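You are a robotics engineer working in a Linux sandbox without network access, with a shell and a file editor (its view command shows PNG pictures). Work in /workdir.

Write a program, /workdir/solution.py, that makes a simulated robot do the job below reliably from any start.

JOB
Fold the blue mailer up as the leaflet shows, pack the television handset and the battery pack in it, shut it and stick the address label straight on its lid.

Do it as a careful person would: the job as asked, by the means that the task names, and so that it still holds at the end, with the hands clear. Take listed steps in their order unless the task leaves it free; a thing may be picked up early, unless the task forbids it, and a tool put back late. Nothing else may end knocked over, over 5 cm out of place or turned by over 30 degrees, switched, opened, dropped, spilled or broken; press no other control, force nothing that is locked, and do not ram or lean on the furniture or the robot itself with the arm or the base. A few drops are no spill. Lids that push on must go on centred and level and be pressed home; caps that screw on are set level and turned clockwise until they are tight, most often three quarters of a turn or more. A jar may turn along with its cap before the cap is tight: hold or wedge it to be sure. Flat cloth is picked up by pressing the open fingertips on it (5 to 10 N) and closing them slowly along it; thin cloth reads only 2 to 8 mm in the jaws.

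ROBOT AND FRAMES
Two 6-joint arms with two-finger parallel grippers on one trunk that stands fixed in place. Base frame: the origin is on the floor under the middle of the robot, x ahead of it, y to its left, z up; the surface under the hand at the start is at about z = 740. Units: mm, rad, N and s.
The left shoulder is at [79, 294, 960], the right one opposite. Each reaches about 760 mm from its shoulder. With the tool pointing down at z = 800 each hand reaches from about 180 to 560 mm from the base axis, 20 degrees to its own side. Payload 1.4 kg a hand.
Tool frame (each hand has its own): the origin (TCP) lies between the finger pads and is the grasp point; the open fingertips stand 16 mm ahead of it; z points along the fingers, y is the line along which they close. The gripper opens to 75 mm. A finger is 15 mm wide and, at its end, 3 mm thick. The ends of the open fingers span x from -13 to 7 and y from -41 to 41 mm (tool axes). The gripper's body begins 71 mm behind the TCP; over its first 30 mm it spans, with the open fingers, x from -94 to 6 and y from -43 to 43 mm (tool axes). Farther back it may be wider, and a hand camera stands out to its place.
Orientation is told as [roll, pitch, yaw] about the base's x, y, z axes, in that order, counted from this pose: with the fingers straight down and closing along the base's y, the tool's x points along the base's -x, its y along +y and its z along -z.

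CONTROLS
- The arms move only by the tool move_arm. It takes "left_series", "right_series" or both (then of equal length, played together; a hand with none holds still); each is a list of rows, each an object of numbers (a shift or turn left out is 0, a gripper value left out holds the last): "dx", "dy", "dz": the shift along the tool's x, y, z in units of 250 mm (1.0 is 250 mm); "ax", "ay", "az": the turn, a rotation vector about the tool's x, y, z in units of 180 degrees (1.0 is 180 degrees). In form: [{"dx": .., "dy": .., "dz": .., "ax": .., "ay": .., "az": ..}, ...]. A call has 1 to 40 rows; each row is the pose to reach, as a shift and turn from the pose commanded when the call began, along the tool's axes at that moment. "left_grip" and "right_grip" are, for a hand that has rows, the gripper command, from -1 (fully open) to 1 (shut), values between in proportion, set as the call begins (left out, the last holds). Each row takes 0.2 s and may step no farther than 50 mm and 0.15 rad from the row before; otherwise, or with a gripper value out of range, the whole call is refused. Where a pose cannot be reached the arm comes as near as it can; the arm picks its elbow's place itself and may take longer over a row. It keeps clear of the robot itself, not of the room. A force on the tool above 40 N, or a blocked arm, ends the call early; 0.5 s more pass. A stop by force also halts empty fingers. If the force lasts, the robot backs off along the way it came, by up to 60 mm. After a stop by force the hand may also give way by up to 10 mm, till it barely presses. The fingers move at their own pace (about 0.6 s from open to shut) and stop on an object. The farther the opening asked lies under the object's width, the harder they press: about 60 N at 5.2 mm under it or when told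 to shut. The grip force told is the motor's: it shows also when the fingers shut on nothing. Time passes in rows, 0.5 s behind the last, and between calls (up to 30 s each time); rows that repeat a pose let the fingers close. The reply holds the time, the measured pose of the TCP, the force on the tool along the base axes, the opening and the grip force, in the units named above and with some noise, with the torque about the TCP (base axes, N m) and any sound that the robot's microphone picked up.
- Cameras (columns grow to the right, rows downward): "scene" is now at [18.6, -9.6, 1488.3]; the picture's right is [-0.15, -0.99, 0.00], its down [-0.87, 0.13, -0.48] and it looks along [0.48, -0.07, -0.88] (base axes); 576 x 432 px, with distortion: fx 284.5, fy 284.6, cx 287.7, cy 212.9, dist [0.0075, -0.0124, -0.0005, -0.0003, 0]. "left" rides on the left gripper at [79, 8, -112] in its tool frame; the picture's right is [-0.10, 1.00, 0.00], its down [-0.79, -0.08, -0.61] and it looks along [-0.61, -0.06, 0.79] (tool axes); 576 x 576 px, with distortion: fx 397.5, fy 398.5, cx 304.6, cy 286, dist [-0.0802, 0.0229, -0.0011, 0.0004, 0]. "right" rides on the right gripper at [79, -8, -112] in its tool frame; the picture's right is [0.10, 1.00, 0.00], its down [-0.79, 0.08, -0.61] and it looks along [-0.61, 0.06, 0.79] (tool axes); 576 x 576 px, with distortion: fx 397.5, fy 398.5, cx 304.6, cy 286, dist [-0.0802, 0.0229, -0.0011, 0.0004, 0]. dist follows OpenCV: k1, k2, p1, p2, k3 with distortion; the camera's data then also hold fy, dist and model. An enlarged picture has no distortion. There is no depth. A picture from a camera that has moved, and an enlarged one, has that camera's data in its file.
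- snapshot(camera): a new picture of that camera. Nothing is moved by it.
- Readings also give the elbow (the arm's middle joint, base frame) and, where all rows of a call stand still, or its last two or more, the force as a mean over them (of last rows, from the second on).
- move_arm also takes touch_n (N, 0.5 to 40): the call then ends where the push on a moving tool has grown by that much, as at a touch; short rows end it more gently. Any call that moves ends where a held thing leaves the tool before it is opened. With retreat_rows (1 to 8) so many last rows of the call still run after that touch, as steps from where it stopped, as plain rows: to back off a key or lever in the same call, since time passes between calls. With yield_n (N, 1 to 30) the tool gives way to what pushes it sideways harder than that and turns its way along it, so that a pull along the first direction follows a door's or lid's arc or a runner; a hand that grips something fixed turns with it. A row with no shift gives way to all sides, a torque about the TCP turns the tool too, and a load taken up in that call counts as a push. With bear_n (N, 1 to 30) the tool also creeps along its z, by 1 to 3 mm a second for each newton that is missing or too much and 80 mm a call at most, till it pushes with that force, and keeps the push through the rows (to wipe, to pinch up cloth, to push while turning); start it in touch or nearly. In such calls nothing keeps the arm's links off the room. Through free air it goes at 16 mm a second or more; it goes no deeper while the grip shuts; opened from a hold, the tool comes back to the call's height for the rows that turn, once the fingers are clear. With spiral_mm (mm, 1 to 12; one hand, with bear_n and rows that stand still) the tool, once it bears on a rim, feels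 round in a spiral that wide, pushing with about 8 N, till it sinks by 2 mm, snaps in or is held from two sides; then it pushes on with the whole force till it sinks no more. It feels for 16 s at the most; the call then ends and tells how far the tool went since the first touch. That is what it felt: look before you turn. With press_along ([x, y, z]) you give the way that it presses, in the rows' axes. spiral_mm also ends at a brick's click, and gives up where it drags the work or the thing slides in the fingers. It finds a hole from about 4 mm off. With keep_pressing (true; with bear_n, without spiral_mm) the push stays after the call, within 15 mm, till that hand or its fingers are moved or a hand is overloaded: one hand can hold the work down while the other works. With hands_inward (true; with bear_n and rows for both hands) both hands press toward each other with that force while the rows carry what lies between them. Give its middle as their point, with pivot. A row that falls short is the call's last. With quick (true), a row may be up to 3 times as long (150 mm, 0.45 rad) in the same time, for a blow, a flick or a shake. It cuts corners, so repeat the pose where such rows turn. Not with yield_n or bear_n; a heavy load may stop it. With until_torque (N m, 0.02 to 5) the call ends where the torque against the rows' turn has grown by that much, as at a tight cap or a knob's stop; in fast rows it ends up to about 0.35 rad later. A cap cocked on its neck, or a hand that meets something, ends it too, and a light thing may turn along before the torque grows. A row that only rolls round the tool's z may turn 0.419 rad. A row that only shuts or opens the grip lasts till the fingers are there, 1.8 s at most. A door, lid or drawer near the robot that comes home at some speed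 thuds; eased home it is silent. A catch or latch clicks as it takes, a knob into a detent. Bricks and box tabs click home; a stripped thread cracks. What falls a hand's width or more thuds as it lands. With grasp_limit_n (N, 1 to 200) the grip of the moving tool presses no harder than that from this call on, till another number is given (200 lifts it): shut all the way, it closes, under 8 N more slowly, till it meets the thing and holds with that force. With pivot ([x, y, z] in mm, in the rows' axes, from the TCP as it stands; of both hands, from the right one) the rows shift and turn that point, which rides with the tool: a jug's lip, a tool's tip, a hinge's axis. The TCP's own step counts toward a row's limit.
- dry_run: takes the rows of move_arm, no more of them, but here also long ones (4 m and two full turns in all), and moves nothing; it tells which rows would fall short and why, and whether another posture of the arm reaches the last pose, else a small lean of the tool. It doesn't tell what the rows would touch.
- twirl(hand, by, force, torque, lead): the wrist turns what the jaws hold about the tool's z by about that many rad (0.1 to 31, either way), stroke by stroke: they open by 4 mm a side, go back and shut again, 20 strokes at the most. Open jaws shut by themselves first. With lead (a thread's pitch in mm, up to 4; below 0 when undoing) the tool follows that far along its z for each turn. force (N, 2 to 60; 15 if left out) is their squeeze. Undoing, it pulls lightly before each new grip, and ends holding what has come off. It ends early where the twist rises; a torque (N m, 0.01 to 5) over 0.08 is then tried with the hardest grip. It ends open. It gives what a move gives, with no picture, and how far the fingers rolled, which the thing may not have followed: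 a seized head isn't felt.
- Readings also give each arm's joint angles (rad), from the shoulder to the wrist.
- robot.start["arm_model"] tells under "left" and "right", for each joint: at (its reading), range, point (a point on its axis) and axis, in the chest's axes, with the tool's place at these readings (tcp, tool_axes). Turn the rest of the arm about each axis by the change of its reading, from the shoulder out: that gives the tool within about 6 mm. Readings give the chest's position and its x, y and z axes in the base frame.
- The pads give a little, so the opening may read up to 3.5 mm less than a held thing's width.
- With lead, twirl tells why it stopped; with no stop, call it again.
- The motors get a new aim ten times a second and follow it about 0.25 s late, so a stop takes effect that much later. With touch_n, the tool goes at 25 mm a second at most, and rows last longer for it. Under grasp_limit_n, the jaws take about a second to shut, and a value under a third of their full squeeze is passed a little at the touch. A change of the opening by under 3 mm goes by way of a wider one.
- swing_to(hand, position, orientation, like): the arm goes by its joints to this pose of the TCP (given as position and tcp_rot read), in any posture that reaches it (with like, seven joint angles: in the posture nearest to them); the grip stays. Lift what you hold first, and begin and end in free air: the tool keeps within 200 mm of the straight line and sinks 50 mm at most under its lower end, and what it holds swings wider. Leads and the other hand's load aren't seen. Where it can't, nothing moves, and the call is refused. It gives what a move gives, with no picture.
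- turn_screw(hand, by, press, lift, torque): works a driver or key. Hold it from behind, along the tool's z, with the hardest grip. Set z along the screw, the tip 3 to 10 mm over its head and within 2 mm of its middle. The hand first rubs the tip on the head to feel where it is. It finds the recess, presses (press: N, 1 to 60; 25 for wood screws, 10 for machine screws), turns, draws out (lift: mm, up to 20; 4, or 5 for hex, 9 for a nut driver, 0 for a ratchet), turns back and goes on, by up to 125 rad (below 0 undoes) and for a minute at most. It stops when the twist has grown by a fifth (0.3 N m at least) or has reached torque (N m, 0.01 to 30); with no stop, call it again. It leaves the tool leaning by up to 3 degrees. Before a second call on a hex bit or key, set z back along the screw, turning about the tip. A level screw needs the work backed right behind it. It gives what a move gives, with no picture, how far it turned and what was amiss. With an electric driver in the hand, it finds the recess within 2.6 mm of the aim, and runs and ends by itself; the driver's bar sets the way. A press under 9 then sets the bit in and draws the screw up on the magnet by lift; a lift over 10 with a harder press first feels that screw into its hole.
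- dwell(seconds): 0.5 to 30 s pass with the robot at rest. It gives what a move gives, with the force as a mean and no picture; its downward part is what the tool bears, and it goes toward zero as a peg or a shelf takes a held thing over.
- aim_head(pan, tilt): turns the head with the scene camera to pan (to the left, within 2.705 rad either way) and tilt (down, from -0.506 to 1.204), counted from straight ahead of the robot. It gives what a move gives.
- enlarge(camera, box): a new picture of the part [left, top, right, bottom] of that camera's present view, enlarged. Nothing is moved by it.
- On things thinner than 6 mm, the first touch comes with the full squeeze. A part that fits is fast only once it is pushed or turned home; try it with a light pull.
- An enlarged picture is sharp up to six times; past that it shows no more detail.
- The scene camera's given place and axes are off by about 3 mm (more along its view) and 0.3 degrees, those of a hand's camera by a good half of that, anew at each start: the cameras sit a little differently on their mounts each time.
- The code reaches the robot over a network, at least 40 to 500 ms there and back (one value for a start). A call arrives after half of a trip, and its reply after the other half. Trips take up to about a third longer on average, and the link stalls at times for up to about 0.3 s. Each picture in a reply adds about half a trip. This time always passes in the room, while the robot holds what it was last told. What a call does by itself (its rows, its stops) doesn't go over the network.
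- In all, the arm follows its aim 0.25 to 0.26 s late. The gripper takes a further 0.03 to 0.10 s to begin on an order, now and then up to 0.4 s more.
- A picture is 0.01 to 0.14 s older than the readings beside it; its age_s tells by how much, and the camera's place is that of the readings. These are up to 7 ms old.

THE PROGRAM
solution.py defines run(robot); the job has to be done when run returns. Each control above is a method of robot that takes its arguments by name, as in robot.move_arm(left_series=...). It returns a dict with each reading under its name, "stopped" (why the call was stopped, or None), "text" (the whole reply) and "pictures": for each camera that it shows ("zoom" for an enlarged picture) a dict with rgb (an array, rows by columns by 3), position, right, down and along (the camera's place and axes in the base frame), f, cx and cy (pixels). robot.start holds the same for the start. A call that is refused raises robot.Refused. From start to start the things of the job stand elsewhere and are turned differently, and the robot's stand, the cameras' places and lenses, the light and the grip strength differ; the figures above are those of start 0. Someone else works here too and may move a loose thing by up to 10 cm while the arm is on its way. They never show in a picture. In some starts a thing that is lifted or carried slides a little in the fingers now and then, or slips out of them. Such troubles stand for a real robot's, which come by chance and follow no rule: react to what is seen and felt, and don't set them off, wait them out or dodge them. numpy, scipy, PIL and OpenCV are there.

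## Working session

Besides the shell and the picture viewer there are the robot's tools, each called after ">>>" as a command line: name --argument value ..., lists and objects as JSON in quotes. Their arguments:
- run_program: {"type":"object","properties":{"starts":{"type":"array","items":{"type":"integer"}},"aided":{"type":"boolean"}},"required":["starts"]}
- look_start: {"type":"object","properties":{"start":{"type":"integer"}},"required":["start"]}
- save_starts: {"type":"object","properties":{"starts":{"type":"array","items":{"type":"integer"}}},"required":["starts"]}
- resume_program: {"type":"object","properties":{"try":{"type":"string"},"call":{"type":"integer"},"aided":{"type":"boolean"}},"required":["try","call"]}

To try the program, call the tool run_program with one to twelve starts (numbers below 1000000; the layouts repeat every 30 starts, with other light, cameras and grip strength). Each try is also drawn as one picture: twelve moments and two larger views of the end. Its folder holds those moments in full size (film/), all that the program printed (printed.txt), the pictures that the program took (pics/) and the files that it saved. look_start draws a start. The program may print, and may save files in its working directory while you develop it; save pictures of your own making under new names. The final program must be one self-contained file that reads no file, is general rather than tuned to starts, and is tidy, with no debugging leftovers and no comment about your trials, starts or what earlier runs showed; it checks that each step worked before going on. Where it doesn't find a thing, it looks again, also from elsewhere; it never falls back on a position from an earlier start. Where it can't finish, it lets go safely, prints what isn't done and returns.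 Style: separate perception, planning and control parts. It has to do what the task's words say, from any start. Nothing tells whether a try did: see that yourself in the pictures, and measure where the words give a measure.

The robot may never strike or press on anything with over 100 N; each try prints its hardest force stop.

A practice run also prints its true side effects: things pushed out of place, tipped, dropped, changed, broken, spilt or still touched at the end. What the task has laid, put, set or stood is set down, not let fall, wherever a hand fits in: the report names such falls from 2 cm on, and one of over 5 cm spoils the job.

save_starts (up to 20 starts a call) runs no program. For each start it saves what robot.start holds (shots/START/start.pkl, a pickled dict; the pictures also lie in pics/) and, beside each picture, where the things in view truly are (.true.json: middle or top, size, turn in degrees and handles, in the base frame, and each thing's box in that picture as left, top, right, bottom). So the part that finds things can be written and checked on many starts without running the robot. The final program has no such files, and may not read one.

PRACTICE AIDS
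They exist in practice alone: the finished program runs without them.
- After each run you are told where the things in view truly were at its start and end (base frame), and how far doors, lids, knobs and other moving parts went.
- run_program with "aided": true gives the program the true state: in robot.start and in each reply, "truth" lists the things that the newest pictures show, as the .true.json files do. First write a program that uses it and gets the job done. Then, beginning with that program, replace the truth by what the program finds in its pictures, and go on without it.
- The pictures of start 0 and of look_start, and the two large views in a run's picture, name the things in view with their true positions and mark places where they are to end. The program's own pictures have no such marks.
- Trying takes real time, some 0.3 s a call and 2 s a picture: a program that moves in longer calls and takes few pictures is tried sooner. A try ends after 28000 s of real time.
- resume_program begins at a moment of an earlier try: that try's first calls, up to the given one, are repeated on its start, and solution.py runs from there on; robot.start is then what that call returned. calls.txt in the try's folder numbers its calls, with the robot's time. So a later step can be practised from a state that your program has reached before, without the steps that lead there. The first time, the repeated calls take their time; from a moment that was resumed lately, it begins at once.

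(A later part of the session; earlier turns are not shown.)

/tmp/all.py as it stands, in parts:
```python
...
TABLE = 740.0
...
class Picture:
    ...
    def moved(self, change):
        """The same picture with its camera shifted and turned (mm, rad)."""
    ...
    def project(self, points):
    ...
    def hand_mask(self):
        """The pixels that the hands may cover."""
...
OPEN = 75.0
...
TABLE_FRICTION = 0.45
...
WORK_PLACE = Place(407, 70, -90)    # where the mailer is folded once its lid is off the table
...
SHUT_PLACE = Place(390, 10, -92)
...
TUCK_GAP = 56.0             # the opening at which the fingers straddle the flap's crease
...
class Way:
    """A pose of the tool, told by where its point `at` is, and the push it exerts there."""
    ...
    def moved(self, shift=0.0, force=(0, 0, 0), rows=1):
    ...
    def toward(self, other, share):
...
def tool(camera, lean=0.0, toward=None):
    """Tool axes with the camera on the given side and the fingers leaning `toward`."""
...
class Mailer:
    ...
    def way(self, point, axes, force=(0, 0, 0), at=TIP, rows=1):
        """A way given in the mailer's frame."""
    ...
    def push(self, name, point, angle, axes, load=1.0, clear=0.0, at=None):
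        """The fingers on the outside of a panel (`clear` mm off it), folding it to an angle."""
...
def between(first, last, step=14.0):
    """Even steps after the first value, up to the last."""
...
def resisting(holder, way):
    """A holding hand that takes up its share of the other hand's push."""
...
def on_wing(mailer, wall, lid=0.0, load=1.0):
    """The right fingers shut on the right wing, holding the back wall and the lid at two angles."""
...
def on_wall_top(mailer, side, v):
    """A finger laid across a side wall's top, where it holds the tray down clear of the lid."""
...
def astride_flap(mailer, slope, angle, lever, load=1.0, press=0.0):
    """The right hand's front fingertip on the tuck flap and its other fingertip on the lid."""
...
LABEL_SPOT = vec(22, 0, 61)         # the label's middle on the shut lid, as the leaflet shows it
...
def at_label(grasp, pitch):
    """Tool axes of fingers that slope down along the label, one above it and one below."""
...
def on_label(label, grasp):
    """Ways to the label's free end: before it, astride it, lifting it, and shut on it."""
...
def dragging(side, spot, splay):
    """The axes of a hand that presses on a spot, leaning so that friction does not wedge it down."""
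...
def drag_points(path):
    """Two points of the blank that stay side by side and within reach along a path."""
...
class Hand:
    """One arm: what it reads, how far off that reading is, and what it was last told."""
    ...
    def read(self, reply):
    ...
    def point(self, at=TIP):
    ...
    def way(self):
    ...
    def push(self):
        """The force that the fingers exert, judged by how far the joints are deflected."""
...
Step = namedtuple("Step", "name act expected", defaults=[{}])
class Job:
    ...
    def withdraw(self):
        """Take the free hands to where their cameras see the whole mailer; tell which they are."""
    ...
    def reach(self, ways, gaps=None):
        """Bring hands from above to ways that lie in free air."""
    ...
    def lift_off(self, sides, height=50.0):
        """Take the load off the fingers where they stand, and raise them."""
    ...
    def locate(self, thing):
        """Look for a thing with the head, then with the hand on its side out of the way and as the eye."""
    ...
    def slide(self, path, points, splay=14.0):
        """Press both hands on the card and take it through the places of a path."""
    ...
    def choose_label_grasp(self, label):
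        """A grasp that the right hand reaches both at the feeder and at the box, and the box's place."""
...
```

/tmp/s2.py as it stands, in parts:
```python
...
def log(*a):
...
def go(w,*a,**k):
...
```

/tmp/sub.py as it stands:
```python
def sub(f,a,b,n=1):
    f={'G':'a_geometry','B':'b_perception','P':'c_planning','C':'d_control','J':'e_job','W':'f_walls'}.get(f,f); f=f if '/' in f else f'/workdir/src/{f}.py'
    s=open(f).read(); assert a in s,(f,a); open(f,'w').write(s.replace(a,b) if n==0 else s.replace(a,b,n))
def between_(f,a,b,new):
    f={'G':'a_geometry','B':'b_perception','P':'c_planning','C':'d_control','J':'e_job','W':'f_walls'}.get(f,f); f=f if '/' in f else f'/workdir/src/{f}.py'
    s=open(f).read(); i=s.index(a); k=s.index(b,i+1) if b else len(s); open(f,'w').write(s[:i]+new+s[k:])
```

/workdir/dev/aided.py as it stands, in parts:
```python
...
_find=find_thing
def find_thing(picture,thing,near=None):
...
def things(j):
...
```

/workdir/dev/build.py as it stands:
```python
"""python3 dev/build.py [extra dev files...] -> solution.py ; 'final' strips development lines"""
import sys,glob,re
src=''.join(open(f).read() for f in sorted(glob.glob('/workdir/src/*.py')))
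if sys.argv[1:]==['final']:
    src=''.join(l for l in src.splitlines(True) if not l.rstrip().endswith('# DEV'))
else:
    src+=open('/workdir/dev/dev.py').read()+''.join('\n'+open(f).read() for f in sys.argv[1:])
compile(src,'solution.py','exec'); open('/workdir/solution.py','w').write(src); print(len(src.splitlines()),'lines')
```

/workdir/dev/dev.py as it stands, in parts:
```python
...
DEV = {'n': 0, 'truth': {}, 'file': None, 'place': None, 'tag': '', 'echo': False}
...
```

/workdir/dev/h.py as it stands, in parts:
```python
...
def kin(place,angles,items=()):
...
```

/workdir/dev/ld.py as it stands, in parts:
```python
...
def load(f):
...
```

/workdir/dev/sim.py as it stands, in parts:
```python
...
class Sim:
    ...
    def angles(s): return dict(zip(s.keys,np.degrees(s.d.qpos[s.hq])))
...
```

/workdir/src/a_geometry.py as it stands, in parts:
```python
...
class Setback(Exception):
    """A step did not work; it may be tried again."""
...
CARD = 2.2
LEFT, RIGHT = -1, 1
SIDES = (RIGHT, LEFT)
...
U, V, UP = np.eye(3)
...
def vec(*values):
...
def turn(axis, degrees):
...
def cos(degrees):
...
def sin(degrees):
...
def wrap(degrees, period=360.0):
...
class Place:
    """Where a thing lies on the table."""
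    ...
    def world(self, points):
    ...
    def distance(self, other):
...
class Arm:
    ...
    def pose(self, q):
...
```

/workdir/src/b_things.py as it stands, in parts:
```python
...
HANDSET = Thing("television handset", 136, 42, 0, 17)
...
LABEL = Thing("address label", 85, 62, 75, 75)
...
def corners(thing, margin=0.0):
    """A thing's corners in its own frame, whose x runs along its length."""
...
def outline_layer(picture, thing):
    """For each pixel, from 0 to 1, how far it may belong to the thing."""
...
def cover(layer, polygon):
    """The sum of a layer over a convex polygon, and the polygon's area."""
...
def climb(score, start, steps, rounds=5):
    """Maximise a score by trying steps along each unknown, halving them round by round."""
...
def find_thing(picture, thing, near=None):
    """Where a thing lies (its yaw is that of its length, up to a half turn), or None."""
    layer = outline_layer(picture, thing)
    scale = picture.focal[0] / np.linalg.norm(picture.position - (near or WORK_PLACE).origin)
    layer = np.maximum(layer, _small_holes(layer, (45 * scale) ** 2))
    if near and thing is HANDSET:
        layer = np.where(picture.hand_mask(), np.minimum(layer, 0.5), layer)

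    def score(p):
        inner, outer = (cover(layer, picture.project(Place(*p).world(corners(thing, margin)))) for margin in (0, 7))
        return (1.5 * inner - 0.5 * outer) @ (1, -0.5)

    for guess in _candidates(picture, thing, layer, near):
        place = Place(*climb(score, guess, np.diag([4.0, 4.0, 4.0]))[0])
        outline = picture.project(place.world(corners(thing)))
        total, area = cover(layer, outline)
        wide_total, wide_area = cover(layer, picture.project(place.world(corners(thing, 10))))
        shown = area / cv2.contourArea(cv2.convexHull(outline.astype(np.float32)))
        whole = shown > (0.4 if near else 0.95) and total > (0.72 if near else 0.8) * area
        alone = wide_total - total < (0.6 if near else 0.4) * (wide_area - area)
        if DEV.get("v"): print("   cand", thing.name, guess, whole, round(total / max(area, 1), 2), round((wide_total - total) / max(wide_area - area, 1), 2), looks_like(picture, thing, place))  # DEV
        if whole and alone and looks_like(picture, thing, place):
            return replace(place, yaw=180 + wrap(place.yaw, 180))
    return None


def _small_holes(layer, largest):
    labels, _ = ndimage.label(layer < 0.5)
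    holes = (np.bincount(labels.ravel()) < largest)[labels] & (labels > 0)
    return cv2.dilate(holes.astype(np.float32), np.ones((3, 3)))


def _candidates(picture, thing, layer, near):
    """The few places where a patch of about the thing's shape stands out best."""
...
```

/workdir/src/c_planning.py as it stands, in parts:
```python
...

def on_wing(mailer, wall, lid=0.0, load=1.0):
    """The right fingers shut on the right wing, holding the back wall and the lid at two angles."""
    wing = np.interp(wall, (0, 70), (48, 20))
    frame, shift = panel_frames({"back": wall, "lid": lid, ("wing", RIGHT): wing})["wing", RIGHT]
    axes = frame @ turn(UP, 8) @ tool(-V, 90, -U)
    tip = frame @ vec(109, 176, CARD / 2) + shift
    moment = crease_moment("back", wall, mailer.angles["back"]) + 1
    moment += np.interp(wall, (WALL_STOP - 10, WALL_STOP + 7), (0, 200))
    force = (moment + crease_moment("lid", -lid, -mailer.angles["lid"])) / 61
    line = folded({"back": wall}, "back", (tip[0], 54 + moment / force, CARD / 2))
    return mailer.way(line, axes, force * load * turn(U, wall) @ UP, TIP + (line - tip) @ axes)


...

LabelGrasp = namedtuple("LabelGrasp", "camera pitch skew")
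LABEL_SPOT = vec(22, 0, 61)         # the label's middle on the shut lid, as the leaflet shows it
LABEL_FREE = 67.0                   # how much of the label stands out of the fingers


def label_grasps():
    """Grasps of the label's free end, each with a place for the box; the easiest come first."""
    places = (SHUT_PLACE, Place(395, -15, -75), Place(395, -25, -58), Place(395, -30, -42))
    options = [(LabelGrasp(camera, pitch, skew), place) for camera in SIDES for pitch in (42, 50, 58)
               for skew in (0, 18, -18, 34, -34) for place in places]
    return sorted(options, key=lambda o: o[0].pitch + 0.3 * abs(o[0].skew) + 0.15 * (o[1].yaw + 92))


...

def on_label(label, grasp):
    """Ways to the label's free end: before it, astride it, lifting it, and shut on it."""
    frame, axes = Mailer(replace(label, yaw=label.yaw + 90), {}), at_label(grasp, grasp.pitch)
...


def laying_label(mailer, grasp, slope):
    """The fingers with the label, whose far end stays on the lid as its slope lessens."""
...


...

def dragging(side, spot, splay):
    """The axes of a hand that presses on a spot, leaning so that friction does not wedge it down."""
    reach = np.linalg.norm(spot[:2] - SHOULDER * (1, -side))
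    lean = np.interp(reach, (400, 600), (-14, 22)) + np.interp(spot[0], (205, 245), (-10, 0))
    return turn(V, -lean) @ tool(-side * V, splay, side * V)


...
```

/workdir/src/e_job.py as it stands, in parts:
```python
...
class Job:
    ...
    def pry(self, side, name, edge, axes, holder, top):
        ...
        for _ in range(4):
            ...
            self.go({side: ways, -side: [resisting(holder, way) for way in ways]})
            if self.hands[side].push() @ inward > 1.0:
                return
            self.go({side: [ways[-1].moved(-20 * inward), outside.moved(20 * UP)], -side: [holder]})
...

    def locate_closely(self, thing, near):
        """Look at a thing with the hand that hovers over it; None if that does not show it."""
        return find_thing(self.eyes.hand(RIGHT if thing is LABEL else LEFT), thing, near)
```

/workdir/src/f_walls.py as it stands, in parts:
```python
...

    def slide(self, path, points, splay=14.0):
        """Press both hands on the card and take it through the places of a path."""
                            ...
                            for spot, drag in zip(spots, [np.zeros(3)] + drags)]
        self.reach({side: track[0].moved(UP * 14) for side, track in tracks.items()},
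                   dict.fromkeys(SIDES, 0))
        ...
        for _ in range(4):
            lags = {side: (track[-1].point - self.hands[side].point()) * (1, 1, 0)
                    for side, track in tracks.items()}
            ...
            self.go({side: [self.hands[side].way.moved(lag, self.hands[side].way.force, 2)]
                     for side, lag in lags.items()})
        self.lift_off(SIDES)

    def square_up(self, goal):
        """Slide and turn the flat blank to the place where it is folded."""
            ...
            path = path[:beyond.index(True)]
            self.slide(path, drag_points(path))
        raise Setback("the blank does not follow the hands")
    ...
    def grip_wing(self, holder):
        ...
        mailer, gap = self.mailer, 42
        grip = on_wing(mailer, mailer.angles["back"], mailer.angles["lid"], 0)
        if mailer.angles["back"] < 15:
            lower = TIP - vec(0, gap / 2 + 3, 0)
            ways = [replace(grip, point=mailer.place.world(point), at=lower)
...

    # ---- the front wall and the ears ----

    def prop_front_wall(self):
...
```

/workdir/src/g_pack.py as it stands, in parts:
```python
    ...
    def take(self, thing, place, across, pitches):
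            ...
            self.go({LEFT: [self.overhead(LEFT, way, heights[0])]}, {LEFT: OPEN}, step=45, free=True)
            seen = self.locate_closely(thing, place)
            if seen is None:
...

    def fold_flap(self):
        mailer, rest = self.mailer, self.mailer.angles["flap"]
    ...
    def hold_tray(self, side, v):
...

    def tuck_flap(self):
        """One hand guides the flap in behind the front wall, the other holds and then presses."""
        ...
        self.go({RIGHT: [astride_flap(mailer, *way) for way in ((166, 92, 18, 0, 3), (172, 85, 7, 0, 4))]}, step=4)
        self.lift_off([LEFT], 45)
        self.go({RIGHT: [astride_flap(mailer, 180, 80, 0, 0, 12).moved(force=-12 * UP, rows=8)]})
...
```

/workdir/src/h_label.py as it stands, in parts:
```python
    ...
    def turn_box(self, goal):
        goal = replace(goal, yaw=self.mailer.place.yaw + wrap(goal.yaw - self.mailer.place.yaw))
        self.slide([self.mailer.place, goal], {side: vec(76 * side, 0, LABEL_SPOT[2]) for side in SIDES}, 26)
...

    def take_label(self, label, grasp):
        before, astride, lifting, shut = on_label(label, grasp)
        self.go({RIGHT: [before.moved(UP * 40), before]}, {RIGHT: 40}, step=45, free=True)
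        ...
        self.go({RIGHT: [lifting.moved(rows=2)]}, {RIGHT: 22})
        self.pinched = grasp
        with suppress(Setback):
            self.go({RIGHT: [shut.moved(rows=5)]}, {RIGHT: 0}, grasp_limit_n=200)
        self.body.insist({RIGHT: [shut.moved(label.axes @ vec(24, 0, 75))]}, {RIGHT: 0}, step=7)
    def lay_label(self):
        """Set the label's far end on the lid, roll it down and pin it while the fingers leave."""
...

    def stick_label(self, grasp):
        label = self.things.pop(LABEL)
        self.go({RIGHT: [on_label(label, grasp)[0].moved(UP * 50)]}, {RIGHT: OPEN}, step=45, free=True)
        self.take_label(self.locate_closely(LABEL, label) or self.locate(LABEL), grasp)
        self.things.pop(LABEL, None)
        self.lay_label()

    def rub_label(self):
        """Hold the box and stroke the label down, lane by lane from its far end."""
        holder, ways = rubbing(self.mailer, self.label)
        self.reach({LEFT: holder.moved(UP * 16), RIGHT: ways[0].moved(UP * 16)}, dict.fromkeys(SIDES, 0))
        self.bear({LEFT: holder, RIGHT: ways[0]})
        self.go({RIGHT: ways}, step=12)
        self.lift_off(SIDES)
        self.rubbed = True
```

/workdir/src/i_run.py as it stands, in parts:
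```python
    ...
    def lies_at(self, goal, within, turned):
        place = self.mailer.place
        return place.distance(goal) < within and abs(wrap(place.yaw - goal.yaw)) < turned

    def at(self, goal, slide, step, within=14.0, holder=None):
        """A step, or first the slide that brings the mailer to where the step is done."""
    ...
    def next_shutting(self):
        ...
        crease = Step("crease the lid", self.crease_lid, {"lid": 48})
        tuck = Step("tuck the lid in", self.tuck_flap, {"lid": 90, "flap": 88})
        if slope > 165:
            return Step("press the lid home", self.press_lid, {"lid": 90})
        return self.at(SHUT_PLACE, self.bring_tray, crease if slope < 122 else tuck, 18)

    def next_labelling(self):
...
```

View /workdir/pics/s.png

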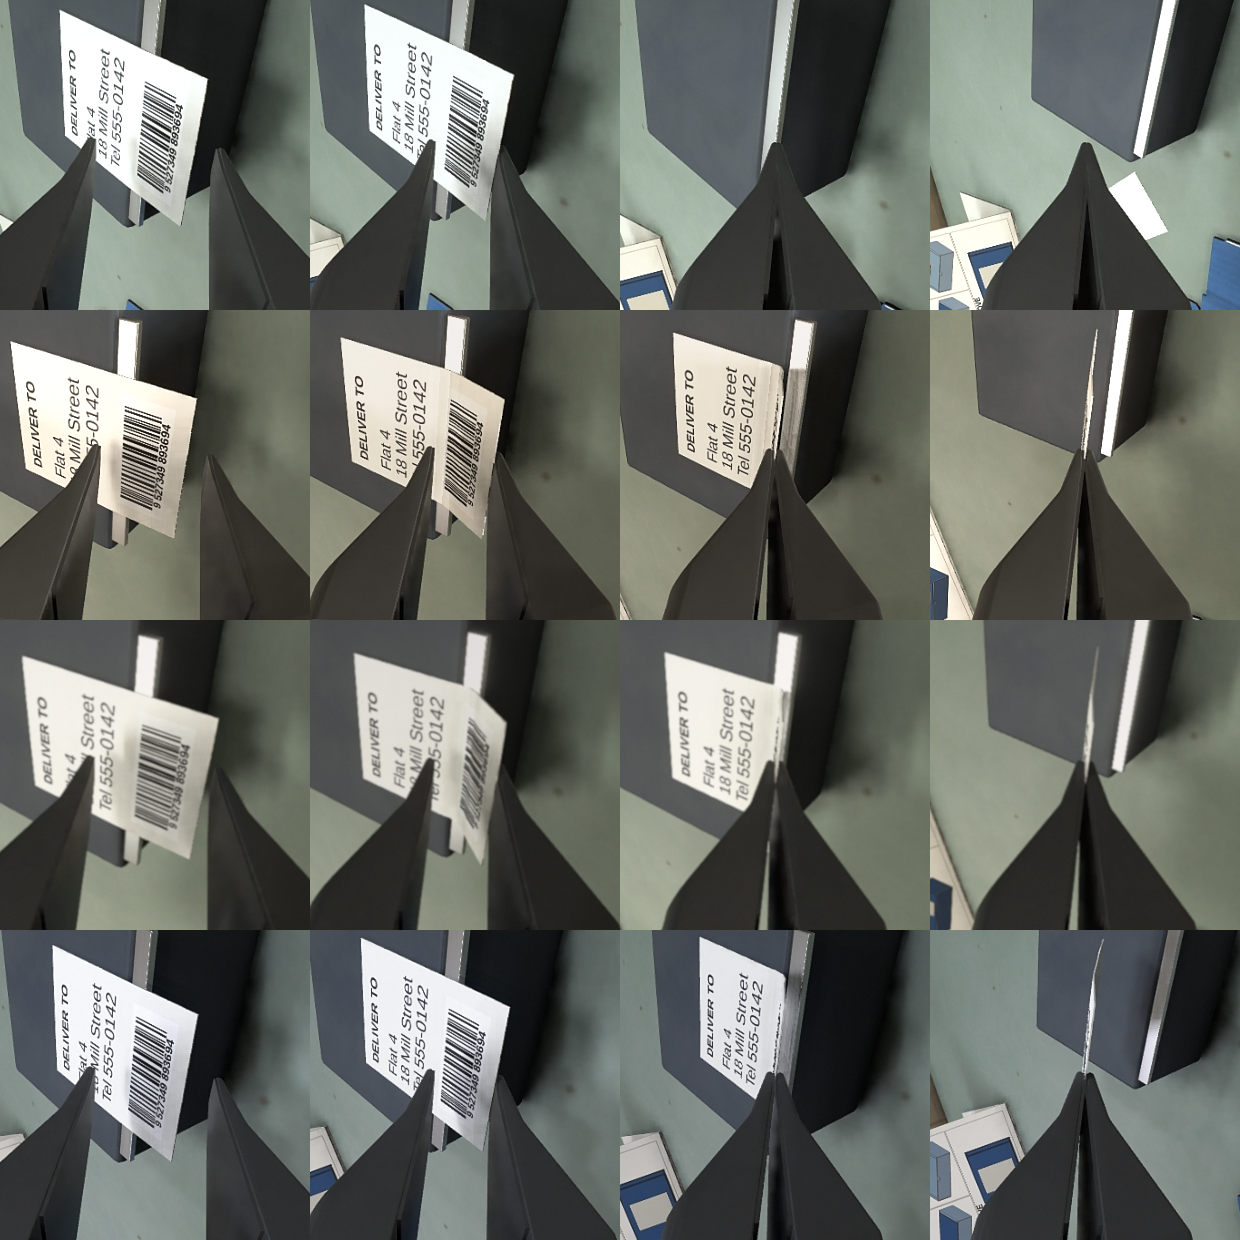

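```bash
cd /workdir; cat > /tmp/e1.py <<'EOF'
exec(open('/workdir/dev/sub.py').read())
TH='/workdir/src/b_things.py'; K='/workdir/src/g_pack.py'; H='/workdir/src/h_label.py'; R='/workdir/src/i_run.py'
# label: height from size, turn the end up before the pinch
sub(TH,'''    layer = outline_layer(picture, thing)
    scale = picture.focal[0] / np.linalg.norm(picture.position - (near or WORK_PLACE).origin)
    layer = np.maximum(layer, _small_holes(layer, (45 * scale) ** 2))
    if near and thing is HANDSET:
        layer = np.where(picture.hand_mask(), np.minimum(layer, 0.5), layer)

    def score(p):
        inner, outer = (cover(layer, picture.project(Place(*p).world(corners(thing, margin)))) for margin in (0, 7))
        return (1.5 * inner - 0.5 * outer) @ (1, -0.5)

    for guess in _candidates(picture, thing, layer, near):
        place = Place(*climb(score, guess, np.diag([4.0, 4.0, 4.0]))[0])
''','''    layer = _solid_layer(picture, thing, near)
    for guess in _candidates(picture, thing, layer, near):
        place = Place(*climb(partial(_fit, picture, thing, layer), guess, np.diag([4.0, 4.0, 4.0]))[0])
''')
sub(TH,'''def _small_holes(layer, largest):
    labels, _ = ndimage.label(layer < 0.5)
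    holes = (np.bincount(labels.ravel()) < largest)[labels] & (labels > 0)
    return cv2.dilate(holes.astype(np.float32), np.ones((3, 3)))
''','''def label_rise(picture, label):
    """The label's place, and how much higher than expected it lies, judged by its size in the picture."""
    sight = label.world(LABEL.top * UP) - picture.position
    steps = np.diag([2.0, 2.0, 2.0, 4.0])
    steps[3, :2] = 4 * sight[:2] / sight[2]
    score = partial(_fit, picture, LABEL, _solid_layer(picture, LABEL, label))
    *place, rise = climb(score, vec(label.x, label.y, label.yaw, 0), steps)[0]
    return (Place(*place), rise) if abs(rise) < 9 else (label, 0.0)


def _solid_layer(picture, thing, near):
    """A thing's outline layer with the print filled in."""
    layer = outline_layer(picture, thing)
    scale = picture.focal[0] / np.linalg.norm(picture.position - (near or WORK_PLACE).origin)
    labels, _ = ndimage.label(layer < 0.5)
    holes = (np.bincount(labels.ravel()) < (45 * scale) ** 2)[labels] & (labels > 0)
    layer = np.maximum(layer, cv2.dilate(holes.astype(np.float32), np.ones((3, 3))))
    return np.where(picture.hand_mask(), np.minimum(layer, 0.5), layer) if near and thing is HANDSET else layer


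def _fit(picture, thing, layer, pose):
    """How well a thing fills its layer at an x, y and yaw, and at a rise if one is given."""
    place, rise = Place(*pose[:3]), UP * sum(pose[3:])
    inner, outer = (cover(layer, picture.project(place.world(corners(thing, margin) + rise))) for margin in (0, 7))
    return (1.5 * inner - 0.5 * outer) @ (1, -0.5)
''')
between_(P,'def on_label(label, grasp):','def laying_label','''def on_label(label, grasp, rise=0.0):
    """Ways to the label's free end: before it, behind it, under it, lifting it, and shut on it.

    The lower finger turns the end up first, since the label jams if the fingers shut on it edge-on.
    """
    frame, pitch = Mailer(replace(label, yaw=label.yaw + 90), {}), grasp.pitch

    def bending(angle, gap):
        end = vec(0, LABEL_END * (1 - cos(angle)) - LABEL.length / 2, LABEL.top + rise + LABEL_END * sin(angle))
        return end + turn(U, -pitch) @ vec(0, 12, gap / 2)

    under = bending(-9, LABEL_GAP)
    points = under + vec(0, -30, 22), under - 11 * V, under, bending(pitch - 14, LABEL_GAP), bending(pitch, 6)
    return [frame.way(point, at_label(grasp, pitch)) for point in points]


''')
sub(P,'''LABEL_FREE = 67.0                   # how much of the label stands out of the fingers
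''','''LABEL_FREE = 68.0                   # how much of the label stands out of the fingers
LABEL_END = 27.5                    # how much of it stands free of the feeder
LABEL_GAP = 42.0                    # the opening at which the fingers straddle that end
''')
between_(H,'    def take_label(self, label, grasp):','        self.pinched = grasp','''    def take_label(self, label, grasp, rise):
        before, behind, under, lifting, shut = on_label(label, grasp, rise)
        self.go({RIGHT: [before.moved(UP * 40), before]}, {RIGHT: LABEL_GAP}, step=45, free=True)
        self.go({RIGHT: [behind, under.moved(rows=4), under.moved(rows=2), lifting.moved(rows=6)]}, step=10)
        self.go({}, {RIGHT: 29})
        self.go({RIGHT: [shut.toward(lifting, 0.3).moved(rows=2)]}, {RIGHT: 16})
''')
sub(H,'''self.go({RIGHT: [shut.moved(rows=5)]}, {RIGHT: 0}, grasp_limit_n=200)''','''self.go({RIGHT: [shut.moved(rows=4)]}, {RIGHT: 0}, grasp_limit_n=200)''')
between_(H,'    def stick_label(self, grasp):','    def rub_label','''    def stick_label(self, grasp):
        label = self.things.pop(LABEL)
        self.go({RIGHT: [on_label(label, grasp)[0].moved(UP * 50)]}, {RIGHT: OPEN}, step=45, free=True)
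        picture = self.eyes.hand(RIGHT)
        seen = find_thing(picture, LABEL, label)
        if seen and seen.distance(label) > 35:
            raise Setback("the label is no longer where it was")
        label, rise = label_rise(picture, seen) if seen else (self.locate(LABEL), 0.0)
        log("   rise", rise)  # DEV
        self.things.pop(LABEL, None)
        self.take_label(label, grasp, rise)
        self.lay_label()

''')
between_(J,'''
    def locate_closely(self, thing, near):''',None,'')
sub(K,'seen = self.locate_closely(thing, place)','seen = find_thing(self.eyes.hand(LEFT), thing, place)')
# tuck
between_(K,'    def tuck_flap(self):','        self.lift_off([LEFT], 45)','''    def tuck_flap(self, firmness):
        """One hand guides the flap in behind the front wall, the other holds and then presses."""
        mailer, rest, hand = self.mailer, max(self.mailer.angles["flap"], 60), self.hands[RIGHT]
        first = astride_flap(mailer, 140, rest, 36, 0).moved(mailer.place.axes @ vec(0, 8, 18))
        self.go({RIGHT: [first.moved(mailer.place.axes @ vec(70, 0, 30)), first.moved(UP * 28)]},
                {RIGHT: TUCK_GAP}, step=45, free=True)
        holder = self.hold_tray(LEFT, -12)
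        ways = [first] + [astride_flap(mailer, 140, angle, np.interp(angle, (60, 100), (36, 43)),
                                       np.interp(angle, (80, 110), (0.8, firmness)), 0.5)
                          for angle in (rest, *between(rest, 118, 10))]
        self.go({RIGHT: ways, LEFT: [resisting(holder, way) for way in ways]}, step=8)
        DEV.get("hook", lambda *_: 0)("pushed")  # DEV
        self.go({RIGHT: [astride_flap(mailer, slope, angle, lever, share * firmness, press)
                         for slope, angle, lever, share, press in GUIDING]}, step=4)
        DEV.get("hook", lambda *_: 0)("tucked")  # DEV
        self.go({RIGHT: [astride_flap(mailer, *way) for way in ((166, 92, 18, 0, 3), (172, 85, 7, 0, 4))]}, step=4)
        log("   lag", hand.point() - hand.way.point)  # DEV
        if hand.point()[2] - hand.way.point[2] > 20:
            self.lift_off(SIDES)
            raise Setback("the flap has landed on the front wall")
''')
sub(P,'''LabelGrasp = namedtuple''','''# The flap's way in: the lid's slope, the flap's angle, the finger's lever, its share of the push, and the press.
GUIDING = ((147, 118, 42, 1, 1), (154, 116, 37, 0.9, 1.5), (160, 108, 28, 0.55, 2))

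LabelGrasp = namedtuple''')
sub(R,'''        tuck = Step("tuck the lid in", self.tuck_flap, {"lid": 90, "flap": 88})
        if slope > 165:
            return Step("press the lid home", self.press_lid, {"lid": 90})
        return self.at(SHUT_PLACE, self.bring_tray, crease if slope < 122 else tuck, 18)
''','''        firmness = 1.05 + 0.15 * min(self.attempts["tuck the lid in"], 2)
        tuck = Step("tuck the lid in", partial(self.tuck_flap, firmness), {"lid": 90, "flap": 88})
        if slope > 160:
            return Step("press the lid home", self.press_lid, {"lid": 90})
        if slope < 100:
            return self.at(SHUT_PLACE, self.bring_tray, crease, 18)
        return self.at(SHUT_PLACE, self.drag_tray, crease if slope < 122 else tuck, 33)
''')
sub(K,'''    def fold_flap(self):''','''    def drag_tray(self, goal):
        """Slide the tray by the tops of its side walls, where the lid is in the way of a grip."""
        self.slide([self.mailer.place, goal], lambda place, side: on_wall_top(Mailer(place, {}), side, -5))

    def fold_flap(self):''')
# slide takes the hands' ways from a function
between_(W,'    def slide(self, path, points, splay=14.0):','        self.reach({side: track[0]','''    def slide(self, path, pressing):
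        """Press both hands on the card, as a function of its place says, and take it along a path."""
        tracks = {}
        for side in SIDES:
            ways = [pressing(place, side) for place in path]
            drags = [10 * TABLE_FRICTION * step / max(np.linalg.norm(step), 15)
                     for step in np.diff([way.point for way in ways], axis=0)]
            tracks[side] = [way.moved(force=drag - 10 * UP) for way, drag in zip(ways, [0] + drags)]
''')
sub(W,'''(track[-1].point - self.hands[side].point()) * (1, 1, 0)''','''(track[-1].point - self.hands[side].point(track[-1].at)) * (1, 1, 0)''')
sub(W,'''                     for side, lag in lags.items()})
        self.lift_off(SIDES)
''','''                     for side, lag in lags.items()})
        self.lift_off(SIDES)
        self.mailer.place = path[-1]
''')
sub(W,'self.slide(path, drag_points(path))','self.slide(path, partial(dragging, drag_points(path), 14))')
between_(W,'''        place = self.mailer.place
        goal = replace(goal, yaw=place.yaw + wrap(goal.yaw - place.yaw))''','''
    # ---- the front wall''','''        self.slide([self.mailer.place, goal], partial(dragging, {side: vec(128 * side, -12, CARD) for side in SIDES}, 14))
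''')
between_(H,'''        goal = replace(goal, yaw=self.mailer.place.yaw + wrap''','''
    def take_label''','''        points = {side: vec(76 * side, 0, LABEL_SPOT[2]) for side in SIDES}
        self.slide([self.mailer.place, goal], partial(dragging, points, 26))
''')
sub(P,'''def dragging(side, spot, splay):
    """The axes of a hand that presses on a spot, leaning so that friction does not wedge it down."""
''','''def dragging(points, splay, place, side):
    """A hand that presses on its point of the card, leaning so that friction does not wedge it down."""
    spot = place.world(points[side])
''')
sub(P,'''    return turn(V, -lean) @ tool(-side * V, splay, side * V)''','''    return Way(spot, turn(V, -lean) @ tool(-side * V, splay, side * V))''')
# wing
sub(J,'''            if self.hands[side].push() @ inward > 1.0:
''','''            too_light_to_feel = name[0] == "wing"
            if too_light_to_feel or self.hands[side].push() @ inward > 1.0:
''')
sub(P,'''def on_wing(mailer, wall, lid=0.0, load=1.0):
    """The right fingers shut on the right wing, holding the back wall and the lid at two angles."""
    wing = np.interp(wall, (0, 70), (48, 20))
''','''def on_wing(mailer, wall, lid=0.0, load=1.0, wing=0.0):
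    """The right fingers shut on the right wing, holding the back wall and the lid at two angles."""
    wing = max(wing, np.interp(wall, (0, 70), (48, 20)))
''')
sub(W,'''        grip = on_wing(mailer, mailer.angles["back"], mailer.angles["lid"], 0)
        if mailer.angles["back"] < 15:
''','''        wall, wing = mailer.angles["back"], mailer.angles["wing", RIGHT]
        grip = on_wing(mailer, wall, mailer.angles["lid"], 0, wing - 10)
        if wall < 15 and wing < 40:
''')
EOF
cp -r src bak/src_087; python3 /tmp/e1.py && python3 dev/build.py dev/aided.py dev/r15.py && grep -n "locate_closely\|_small_holes" src/*.py dev/h.py dev/aided.py dev/r15.py /tmp/s2.py; cat /tmp/s2.py; grep -n "def turn" -A6 src/a_geometry.py; sed -n '/^class Place/,/^def /p' src/a_geometry.py
```

```text
2755 lines
/tmp/s2.py:25:j.locate=lambda t:j.things.setdefault(t,LP if t is LABEL else Place(385,378,180)); j.straighten_label=lambda g:g; j.locate_closely=lambda t,n:n
exec(open('/workdir/dev/ld.py').read())
import traceback,sys
os.chdir('/tmp')
sim,j=kin(FLAT_PLACE,{}); DEV['job']=j; j.take_stock=lambda p:0
near={}; WY={}
_cr=check_rows
def check_rows(body,rows):
    _cr(body,rows); f=sys._getframe(2)
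    while f.f_code.co_name in('go','insist','reach','bear','lift_off','<lambda>'): f=f.f_back
    for s in rows:
        y=max(-s*body.hands[s].arm.chain(r.goal)[2][2:,1].min() if s>0 else body.hands[s].arm.chain(r.goal)[2][2:,1].max() for r in rows[s][len(rows[s])//3:])
        e=round(np.degrees(min(body.hands[s].arm.solve(r.tcp,r.axes,r.goal)[0][2] for r in rows[s])))
        if e<50: k=HAND_NAME[s]+' elbow '+f.f_code.co_name; WY[k]=min(WY.get(k,99),e)
        if s<0 and y>400: WY[f.f_code.co_name]=max(WY.get(f.f_code.co_name,0),round(y))
def log(*a):
    if str(a[0]).strip()=='NEAR':
        for k,v in a[1].items(): near[k]=min(near.get(k,99),v[0])
    elif str(a[0]).startswith(('---','!!!')): print(str(a[0]).split('(')[0],*a[1:],end=' ')
def look(expected={}):
    j.withdraw(); j.mailer.angles.update(expected|held_by(j.locked))
    if expected.get(('inner',1),0)==90 or expected.get(('inner',-1),0)==90: j.body.clicks=2
    if "label" in STEP[0] and LABEL not in j.things: j.label=Place(22,0,0)
    print(near or '',WY or ''); near.clear(); WY.clear()
j.look=look; LP=Place(400,-420,200); STEP=['']
j.locate=lambda t:j.things.setdefault(t,LP if t is LABEL else Place(385,378,180)); j.straighten_label=lambda g:g; j.locate_closely=lambda t,n:n
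Hand.push=lambda s:s.way.force*3
def grip(side): j.holder=side; j.reach({side:on_side_wall(j.mailer,side,80)},{side:44})
j.grip_tray=grip
def fetch(t): j.packed.add(t)
j.fetch=fetch
for c in(j.next_fold,j.next_packing,j.next_shutting,j.next_labelling):
    STEP[0]=c.__name__
    try: j.work_through(c)
    except Exception: traceback.print_exc()
print('press lid'); j.mailer=Mailer(SHUT_PLACE,j.mailer.angles); j.press_lid(); print(near)
print('pack battery')
j.mailer=Mailer(WORK_PLACE,{**j.mailer.angles,'lid':-35}); j.park()
def take(thing,place,across,pitches):
    g=j.choose_grasp(place,across,pitches); j.go({LEFT:[on_thing(place.origin,g,42)]},free=True); return place,g
j.take=take
_go=j.go
def go(w,*a,**k):
    _go(w,*a,**k); print('   ',j.mailer.place.local(j.hands[LEFT].point()).round(),j.hands[LEFT].way.force@j.mailer.place.axes)
j.go=go
j.pack(BATTERY,Place(385,378,180))
65:def turn(axis, degrees):
66-    return rotation(np.radians(degrees) * axis)
67-
68-
69-def cos(degrees):
70-    return np.cos(np.radians(degrees))
71-
class Place:
    """Where a thing lies on the table."""
    x: float
    y: float
    yaw: float

    @property
    def axes(self):
        return turn(UP, self.yaw)

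    @property
    def origin(self):
        return vec(self.x, self.y, TABLE)

    def world(self, points):
        return np.asarray(points, float) @ self.axes.T + self.origin

    def local(self, points):
        return (points - self.origin) @ self.axes

    def distance(self, other):
        return np.hypot(self.x - other.x, self.y - other.y)


Panel = namedtuple("Panel", "parent hinge axis outline")


def _panels():
```

```bash
cd /workdir; sed -i 's/firmness = 1.05 + 0.15/firmness = 1.1 + 0.15/' src/i_run.py; python3 dev/build.py dev/aided.py dev/r15.py; sed -i 's/j.straighten_label=lambda g:g; j.locate_closely=lambda t,n:n/find_thing=lambda p,t,n=None:n; label_rise=lambda p,l:(l,0.0); j.eyes.hand=lambda s:None/' /tmp/s2.py
cat > /tmp/a5.py <<'EOF'
exec(open('/workdir/dev/ld.py').read())
import traceback
os.chdir('/tmp')
print('plan z',astride_flap(Mailer(SHUT_PLACE,{'flap':60}),172,85,7,0,4).point[2]-TABLE)
for run in sorted(glob.glob('/workdir/runs/086_start*'))[:6]:
    for f in sorted(glob.glob(run+'/thing_*.pkl')):
        d=pickle.load(open(f,'rb'))
        if d['thing']=='address label' and d['near']:
            d,P=load(f); pl=_find(P[0],LABEL,Place(**d['near'])); print(run[-11:],label_rise(P[0],pl)); break
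sim,j=kin(SHUT_PLACE,{}); DEV['job']=j
near={}
def log(*a):
    if str(a[0]).strip()=='NEAR':
        for k,v in a[1].items(): near[k]=min(near.get(k,99),v[0])
Hand.push=lambda s:s.way.force*3
find_thing=lambda p,t,n=None:n; label_rise=lambda p,l:(l,0.0); j.eyes.hand=lambda s:None
bad=0
for x in (280,310,345,400,490):
  for y in (-275,-330,-400,-470,-535):
    o=[]
    for yaw in (145,160,175,190,205,220):
        L=Place(x,y,yaw); near.clear()
        try:
            g,p=j.choose_label_grasp(L); j.mailer.place=p; j.withdraw(); j.things[LABEL]=L; j.stick_label(g); r=''
        except Setback as e: r='X'+str(e)[4:10]; g=g if 'reach [' in str(e) else ()
        o.append(f"{','.join(map(str,g)):9s}{r}{ {k[-5:]:v for k,v in near.items() if v<3} or ''}")
    print(x,y,' | '.join(o),flush=True)
EOF
(timeout 550 python3 /tmp/s2.py > /tmp/o1.txt 2>&1 &); timeout 560 python3 /tmp/a5.py; head -60 /tmp/o1.txt
```

```text
2755 lines
plan z 70.40502041238108
086_start31 (Place(x=np.float64(328.35515707138666), y=np.float64(-374.6715977350844), yaw=np.float64(162.25)), np.float64(1.75))
086_start32 (Place(x=np.float64(483.09303319604965), y=np.float64(-357.6480898582549), yaw=np.float64(211.375)), np.float64(3.5))
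086_start36 (Place(x=np.float64(423.6888441661364), y=np.float64(-284.16924345854335), yaw=np.float64(163.625)), np.float64(3.0))
086_start38 (Place(x=np.float64(338.4689293030636), y=np.float64(-311.5177835469023), yaw=np.float64(160.125)), np.float64(5.75))
086_start39 (Place(x=np.float64(342.11963214047637), y=np.float64(-478.62657916850225), yaw=np.float64(184.0)), np.float64(0.25))
280 -275 1,42,34   |          Xlabel  |          Xlabel  |          Xlabel  | -1,58,18  | -1,42,18 
280 -330 1,42,34   |          Xlabel  |          Xlabel  |          Xlabel  | -1,58,18  | -1,42,18 
280 -400 1,42,34   |          Xlabel  |          Xlabel  |          Xlabel  | -1,58,18  | -1,42,18 
280 -470 1,42,34   |          Xlabel  |          Xlabel  |          Xlabel  | -1,58,18  | -1,58,0  
280 -535 1,42,34   |          Xlabel  |          Xlabel  |          Xlabel  |          Xlabel  | -1,58,0  
310 -275 1,42,0    | 1,42,34   | 1,58,0    | -1,50,34  | -1,42,18  | -1,42,0  
310 -330 1,42,0    | 1,42,34   | 1,58,18   | -1,50,34  | -1,42,18  | -1,42,0  
310 -400 1,42,18   | 1,42,34   | 1,58,34   | -1,50,34  | -1,42,18  | -1,42,0  
310 -470 1,42,18   | 1,58,0    | -1,58,-18 | -1,50,34  | -1,42,18  | -1,42,0  
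310 -535 1,42,18   | 1,50,18   | -1,58,-18 | -1,58,0   | -1,50,0   | -1,42,0  
345 -275 1,42,0    | 1,42,0    | 1,42,18   | -1,42,18  | -1,42,0   | -1,42,0  
345 -330 1,42,0    | 1,42,18   | -1,42,18  | -1,42,18  | -1,42,0   | -1,42,0  
345 -400 1,42,0    | 1,42,18   | -1,42,0   | -1,42,0   | -1,42,0   | -1,42,0  
345 -470 1,42,18   | 1,50,0    | -1,42,0   | -1,42,0   | -1,42,0   | -1,42,0  
345 -535 1,42,0    | 1,42,0    | -1,42,0   | -1,42,0   | -1,42,0   | -1,42,0  
400 -275 1,42,0    | 1,42,0    | 1,42,0    | -1,42,0   | -1,42,0   | -1,42,0  
400 -330 1,42,0    | 1,42,0    | 1,42,18   | -1,42,0   | -1,42,0   | -1,42,0  
400 -400 1,42,0    | 1,42,0    | -1,42,0   | -1,42,0   | -1,42,0   | -1,42,0  
400 -470 1,42,0    | 1,42,0    | 1,42,0    | -1,42,0   | -1,42,0   | -1,42,0  
400 -535 1,42,0    | 1,42,0    | -1,42,0   | -1,42,0   | -1,42,0   | -1,42,0  
490 -275 1,42,0    | 1,42,0    | 1,42,0    | 1,42,0    | 1,42,0    | -1,42,0  
490 -330 1,42,0    | 1,42,0    | 1,42,0    | 1,42,0    | -1,42,0   | -1,42,0  
490 -400 1,42,0    | 1,42,0    | 1,42,0    | 1,42,0    | -1,42,0   | -1,42,0  
490 -470 1,42,0    | 1,42,0    | 1,42,0    | -1,42,0   | -1,42,0   | -1,42,0  
490 -535 1,42,0    | 1,42,0    | 1,42,0    | -1,42,0   | -1,42,0   | -1,42,0  
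--- raise a wing   {'right elbow pry': 45, 'withdraw': 412}
--- raise the lid   {'withdraw': 412}
--- slide the mailer to fold the back wall   {'withdraw': 410}
--- fold the back wall   {'withdraw': 410}
--- fold the front wall  {'left trunk': 2, 'arms': -4} {'right elbow prop_front_wall': 40, 'withdraw': 410}
--- free the left back ear   {'hold_for_ears': 410, 'left elbow nudge_back_ear': 47, 'nudge_back_ear': 408, 'withdraw': 410}
--- fold the left ears   {'hold_for_ears': 410, 'withdraw': 410}
--- free the right back ear   {'withdraw': 410}
--- fold the right ears   {'right elbow twist_ear': 37, 'withdraw': 410}
--- raise the right wall   {'withdraw': 410}
--- lock the right wall   {'withdraw': 410}
--- raise the left wall   {'iron_ridge': 401, 'withdraw': 412}
--- lock the left wall  {'arms': 0} {'withdraw': 410}
--- pack the television handset   {'withdraw': 410}
--- pack the battery pack   {'withdraw': 410}
--- slide the mailer to fold the tuck flap   
--- fold the tuck flap   
--- slide the mailer to turn the right wing   
--- turn the right wing  {'arms': -8} 
--- slide the mailer to crease the right wing   
--- crease the right wing   
--- slide the mailer to turn the left wing   
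--- slide the mailer to turn the left wing   
--- turn the left wing  {'arms': -13} 
--- slide the mailer to crease the left wing   
--- crease the left wing   
--- slide the mailer to crease the lid   
--- crease the lid   
--- tuck the lid in   
--- find the label   
--- slide the mailer to stick the label on   
--- stick the label on   
--- rub the label down   
press lid
{}
pack battery
    [-307.  -22.   46.] [0. 0. 0.]
    [ -0. -16.  82.] [0. 0. 0.]
    [ -0. -29.   7.] [ 0.  0. -3.]
    [ -0. -18.   7.] [ 0.   1.2 -0.5]
    [ -0. -18.   7.] [ 0.  0. -1.]
    [ -0. -18.   7.] [0. 0. 0.]
    [ -0. -36.  90.] [0. 0. 0.]
```

```bash
cd /workdir; cat > /tmp/e2.py <<'EOF'
exec(open('/workdir/dev/sub.py').read())
K='/workdir/src/g_pack.py'; H='/workdir/src/h_label.py'
sub(K,'hand.way.point[2] > 20','hand.way.point[2] > 13.5')
sub(P,'''LABEL_GAP = 42.0                    # the opening at which the fingers straddle that end
''','''LABEL_GAPS = {42: 40, 50: 40, 58: 43, 66: 54, 73: 70}   # the fingers' pitches, and the openings that straddle that end
''')
sub(P,'for pitch in (42, 50, 58)','for pitch in LABEL_GAPS')
sub(P,'''    under = bending(-9, LABEL_GAP)
    points = under + vec(0, -30, 22), under - 11 * V, under, bending(pitch - 14, LABEL_GAP), bending(pitch, 6)
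''','''    under, lifting = (bending(angle, LABEL_GAPS[pitch]) for angle in (-9, pitch - 14))
    points = under + vec(0, -30, 22), under - 11 * V, under, lifting, bending(pitch, 6)
''')
sub(H,'{RIGHT: LABEL_GAP}','{RIGHT: LABEL_GAPS[grasp.pitch]}')
EOF
python3 /tmp/e2.py; python3 dev/build.py dev/aided.py dev/r15.py; sed -i 's/for x in (280,310,345,400,490)/for x in (265,285)/; s/\[:6\]:/[:0]:/' /tmp/a5.py; python3 /tmp/a5.py
```

```text
2755 lines
plan z 70.40502041238108
265 -275 1,50,34   | 1,73,0    | 1,73,0    | 1,73,0    | 1,73,0    | -1,42,34 
265 -330 1,50,34   | 1,73,0    | 1,73,0    | 1,73,0    | -1,66,18  | -1,42,34 
265 -400 1,50,34   | 1,73,0    | 1,73,0    | -1,73,0   | -1,66,18  | -1,58,18 
265 -470 1,50,34   | 1,73,0    | -1,73,0   | -1,73,0   | -1,66,18  | -1,66,0  
265 -535 1,50,34   | -1,73,0   | -1,73,0   | -1,73,0   | -1,73,0   | -1,66,0  
285 -275 1,42,34   | 1,66,0    | 1,66,0    | -1,66,0   | -1,50,34  | -1,42,18 
285 -330 1,42,34   | 1,66,0    | 1,66,0    | -1,66,0   | -1,50,34  | -1,42,18 
285 -400 1,42,34   | 1,66,0    | 1,66,0    | -1,66,0   | -1,50,34  | -1,42,18 
285 -470 1,42,34   | 1,66,0    | -1,66,-18 | -1,66,0   | -1,58,18  | -1,58,0  
285 -535 1,42,34   | 1,58,34   | -1,66,-18 | -1,66,0   | -1,66,0   | -1,58,0  
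```

```bash
cd /workdir; cp -r src bak/src_088; python3 -c "exec(open('solution.py').read())" && echo ok
```

```text
ok
```

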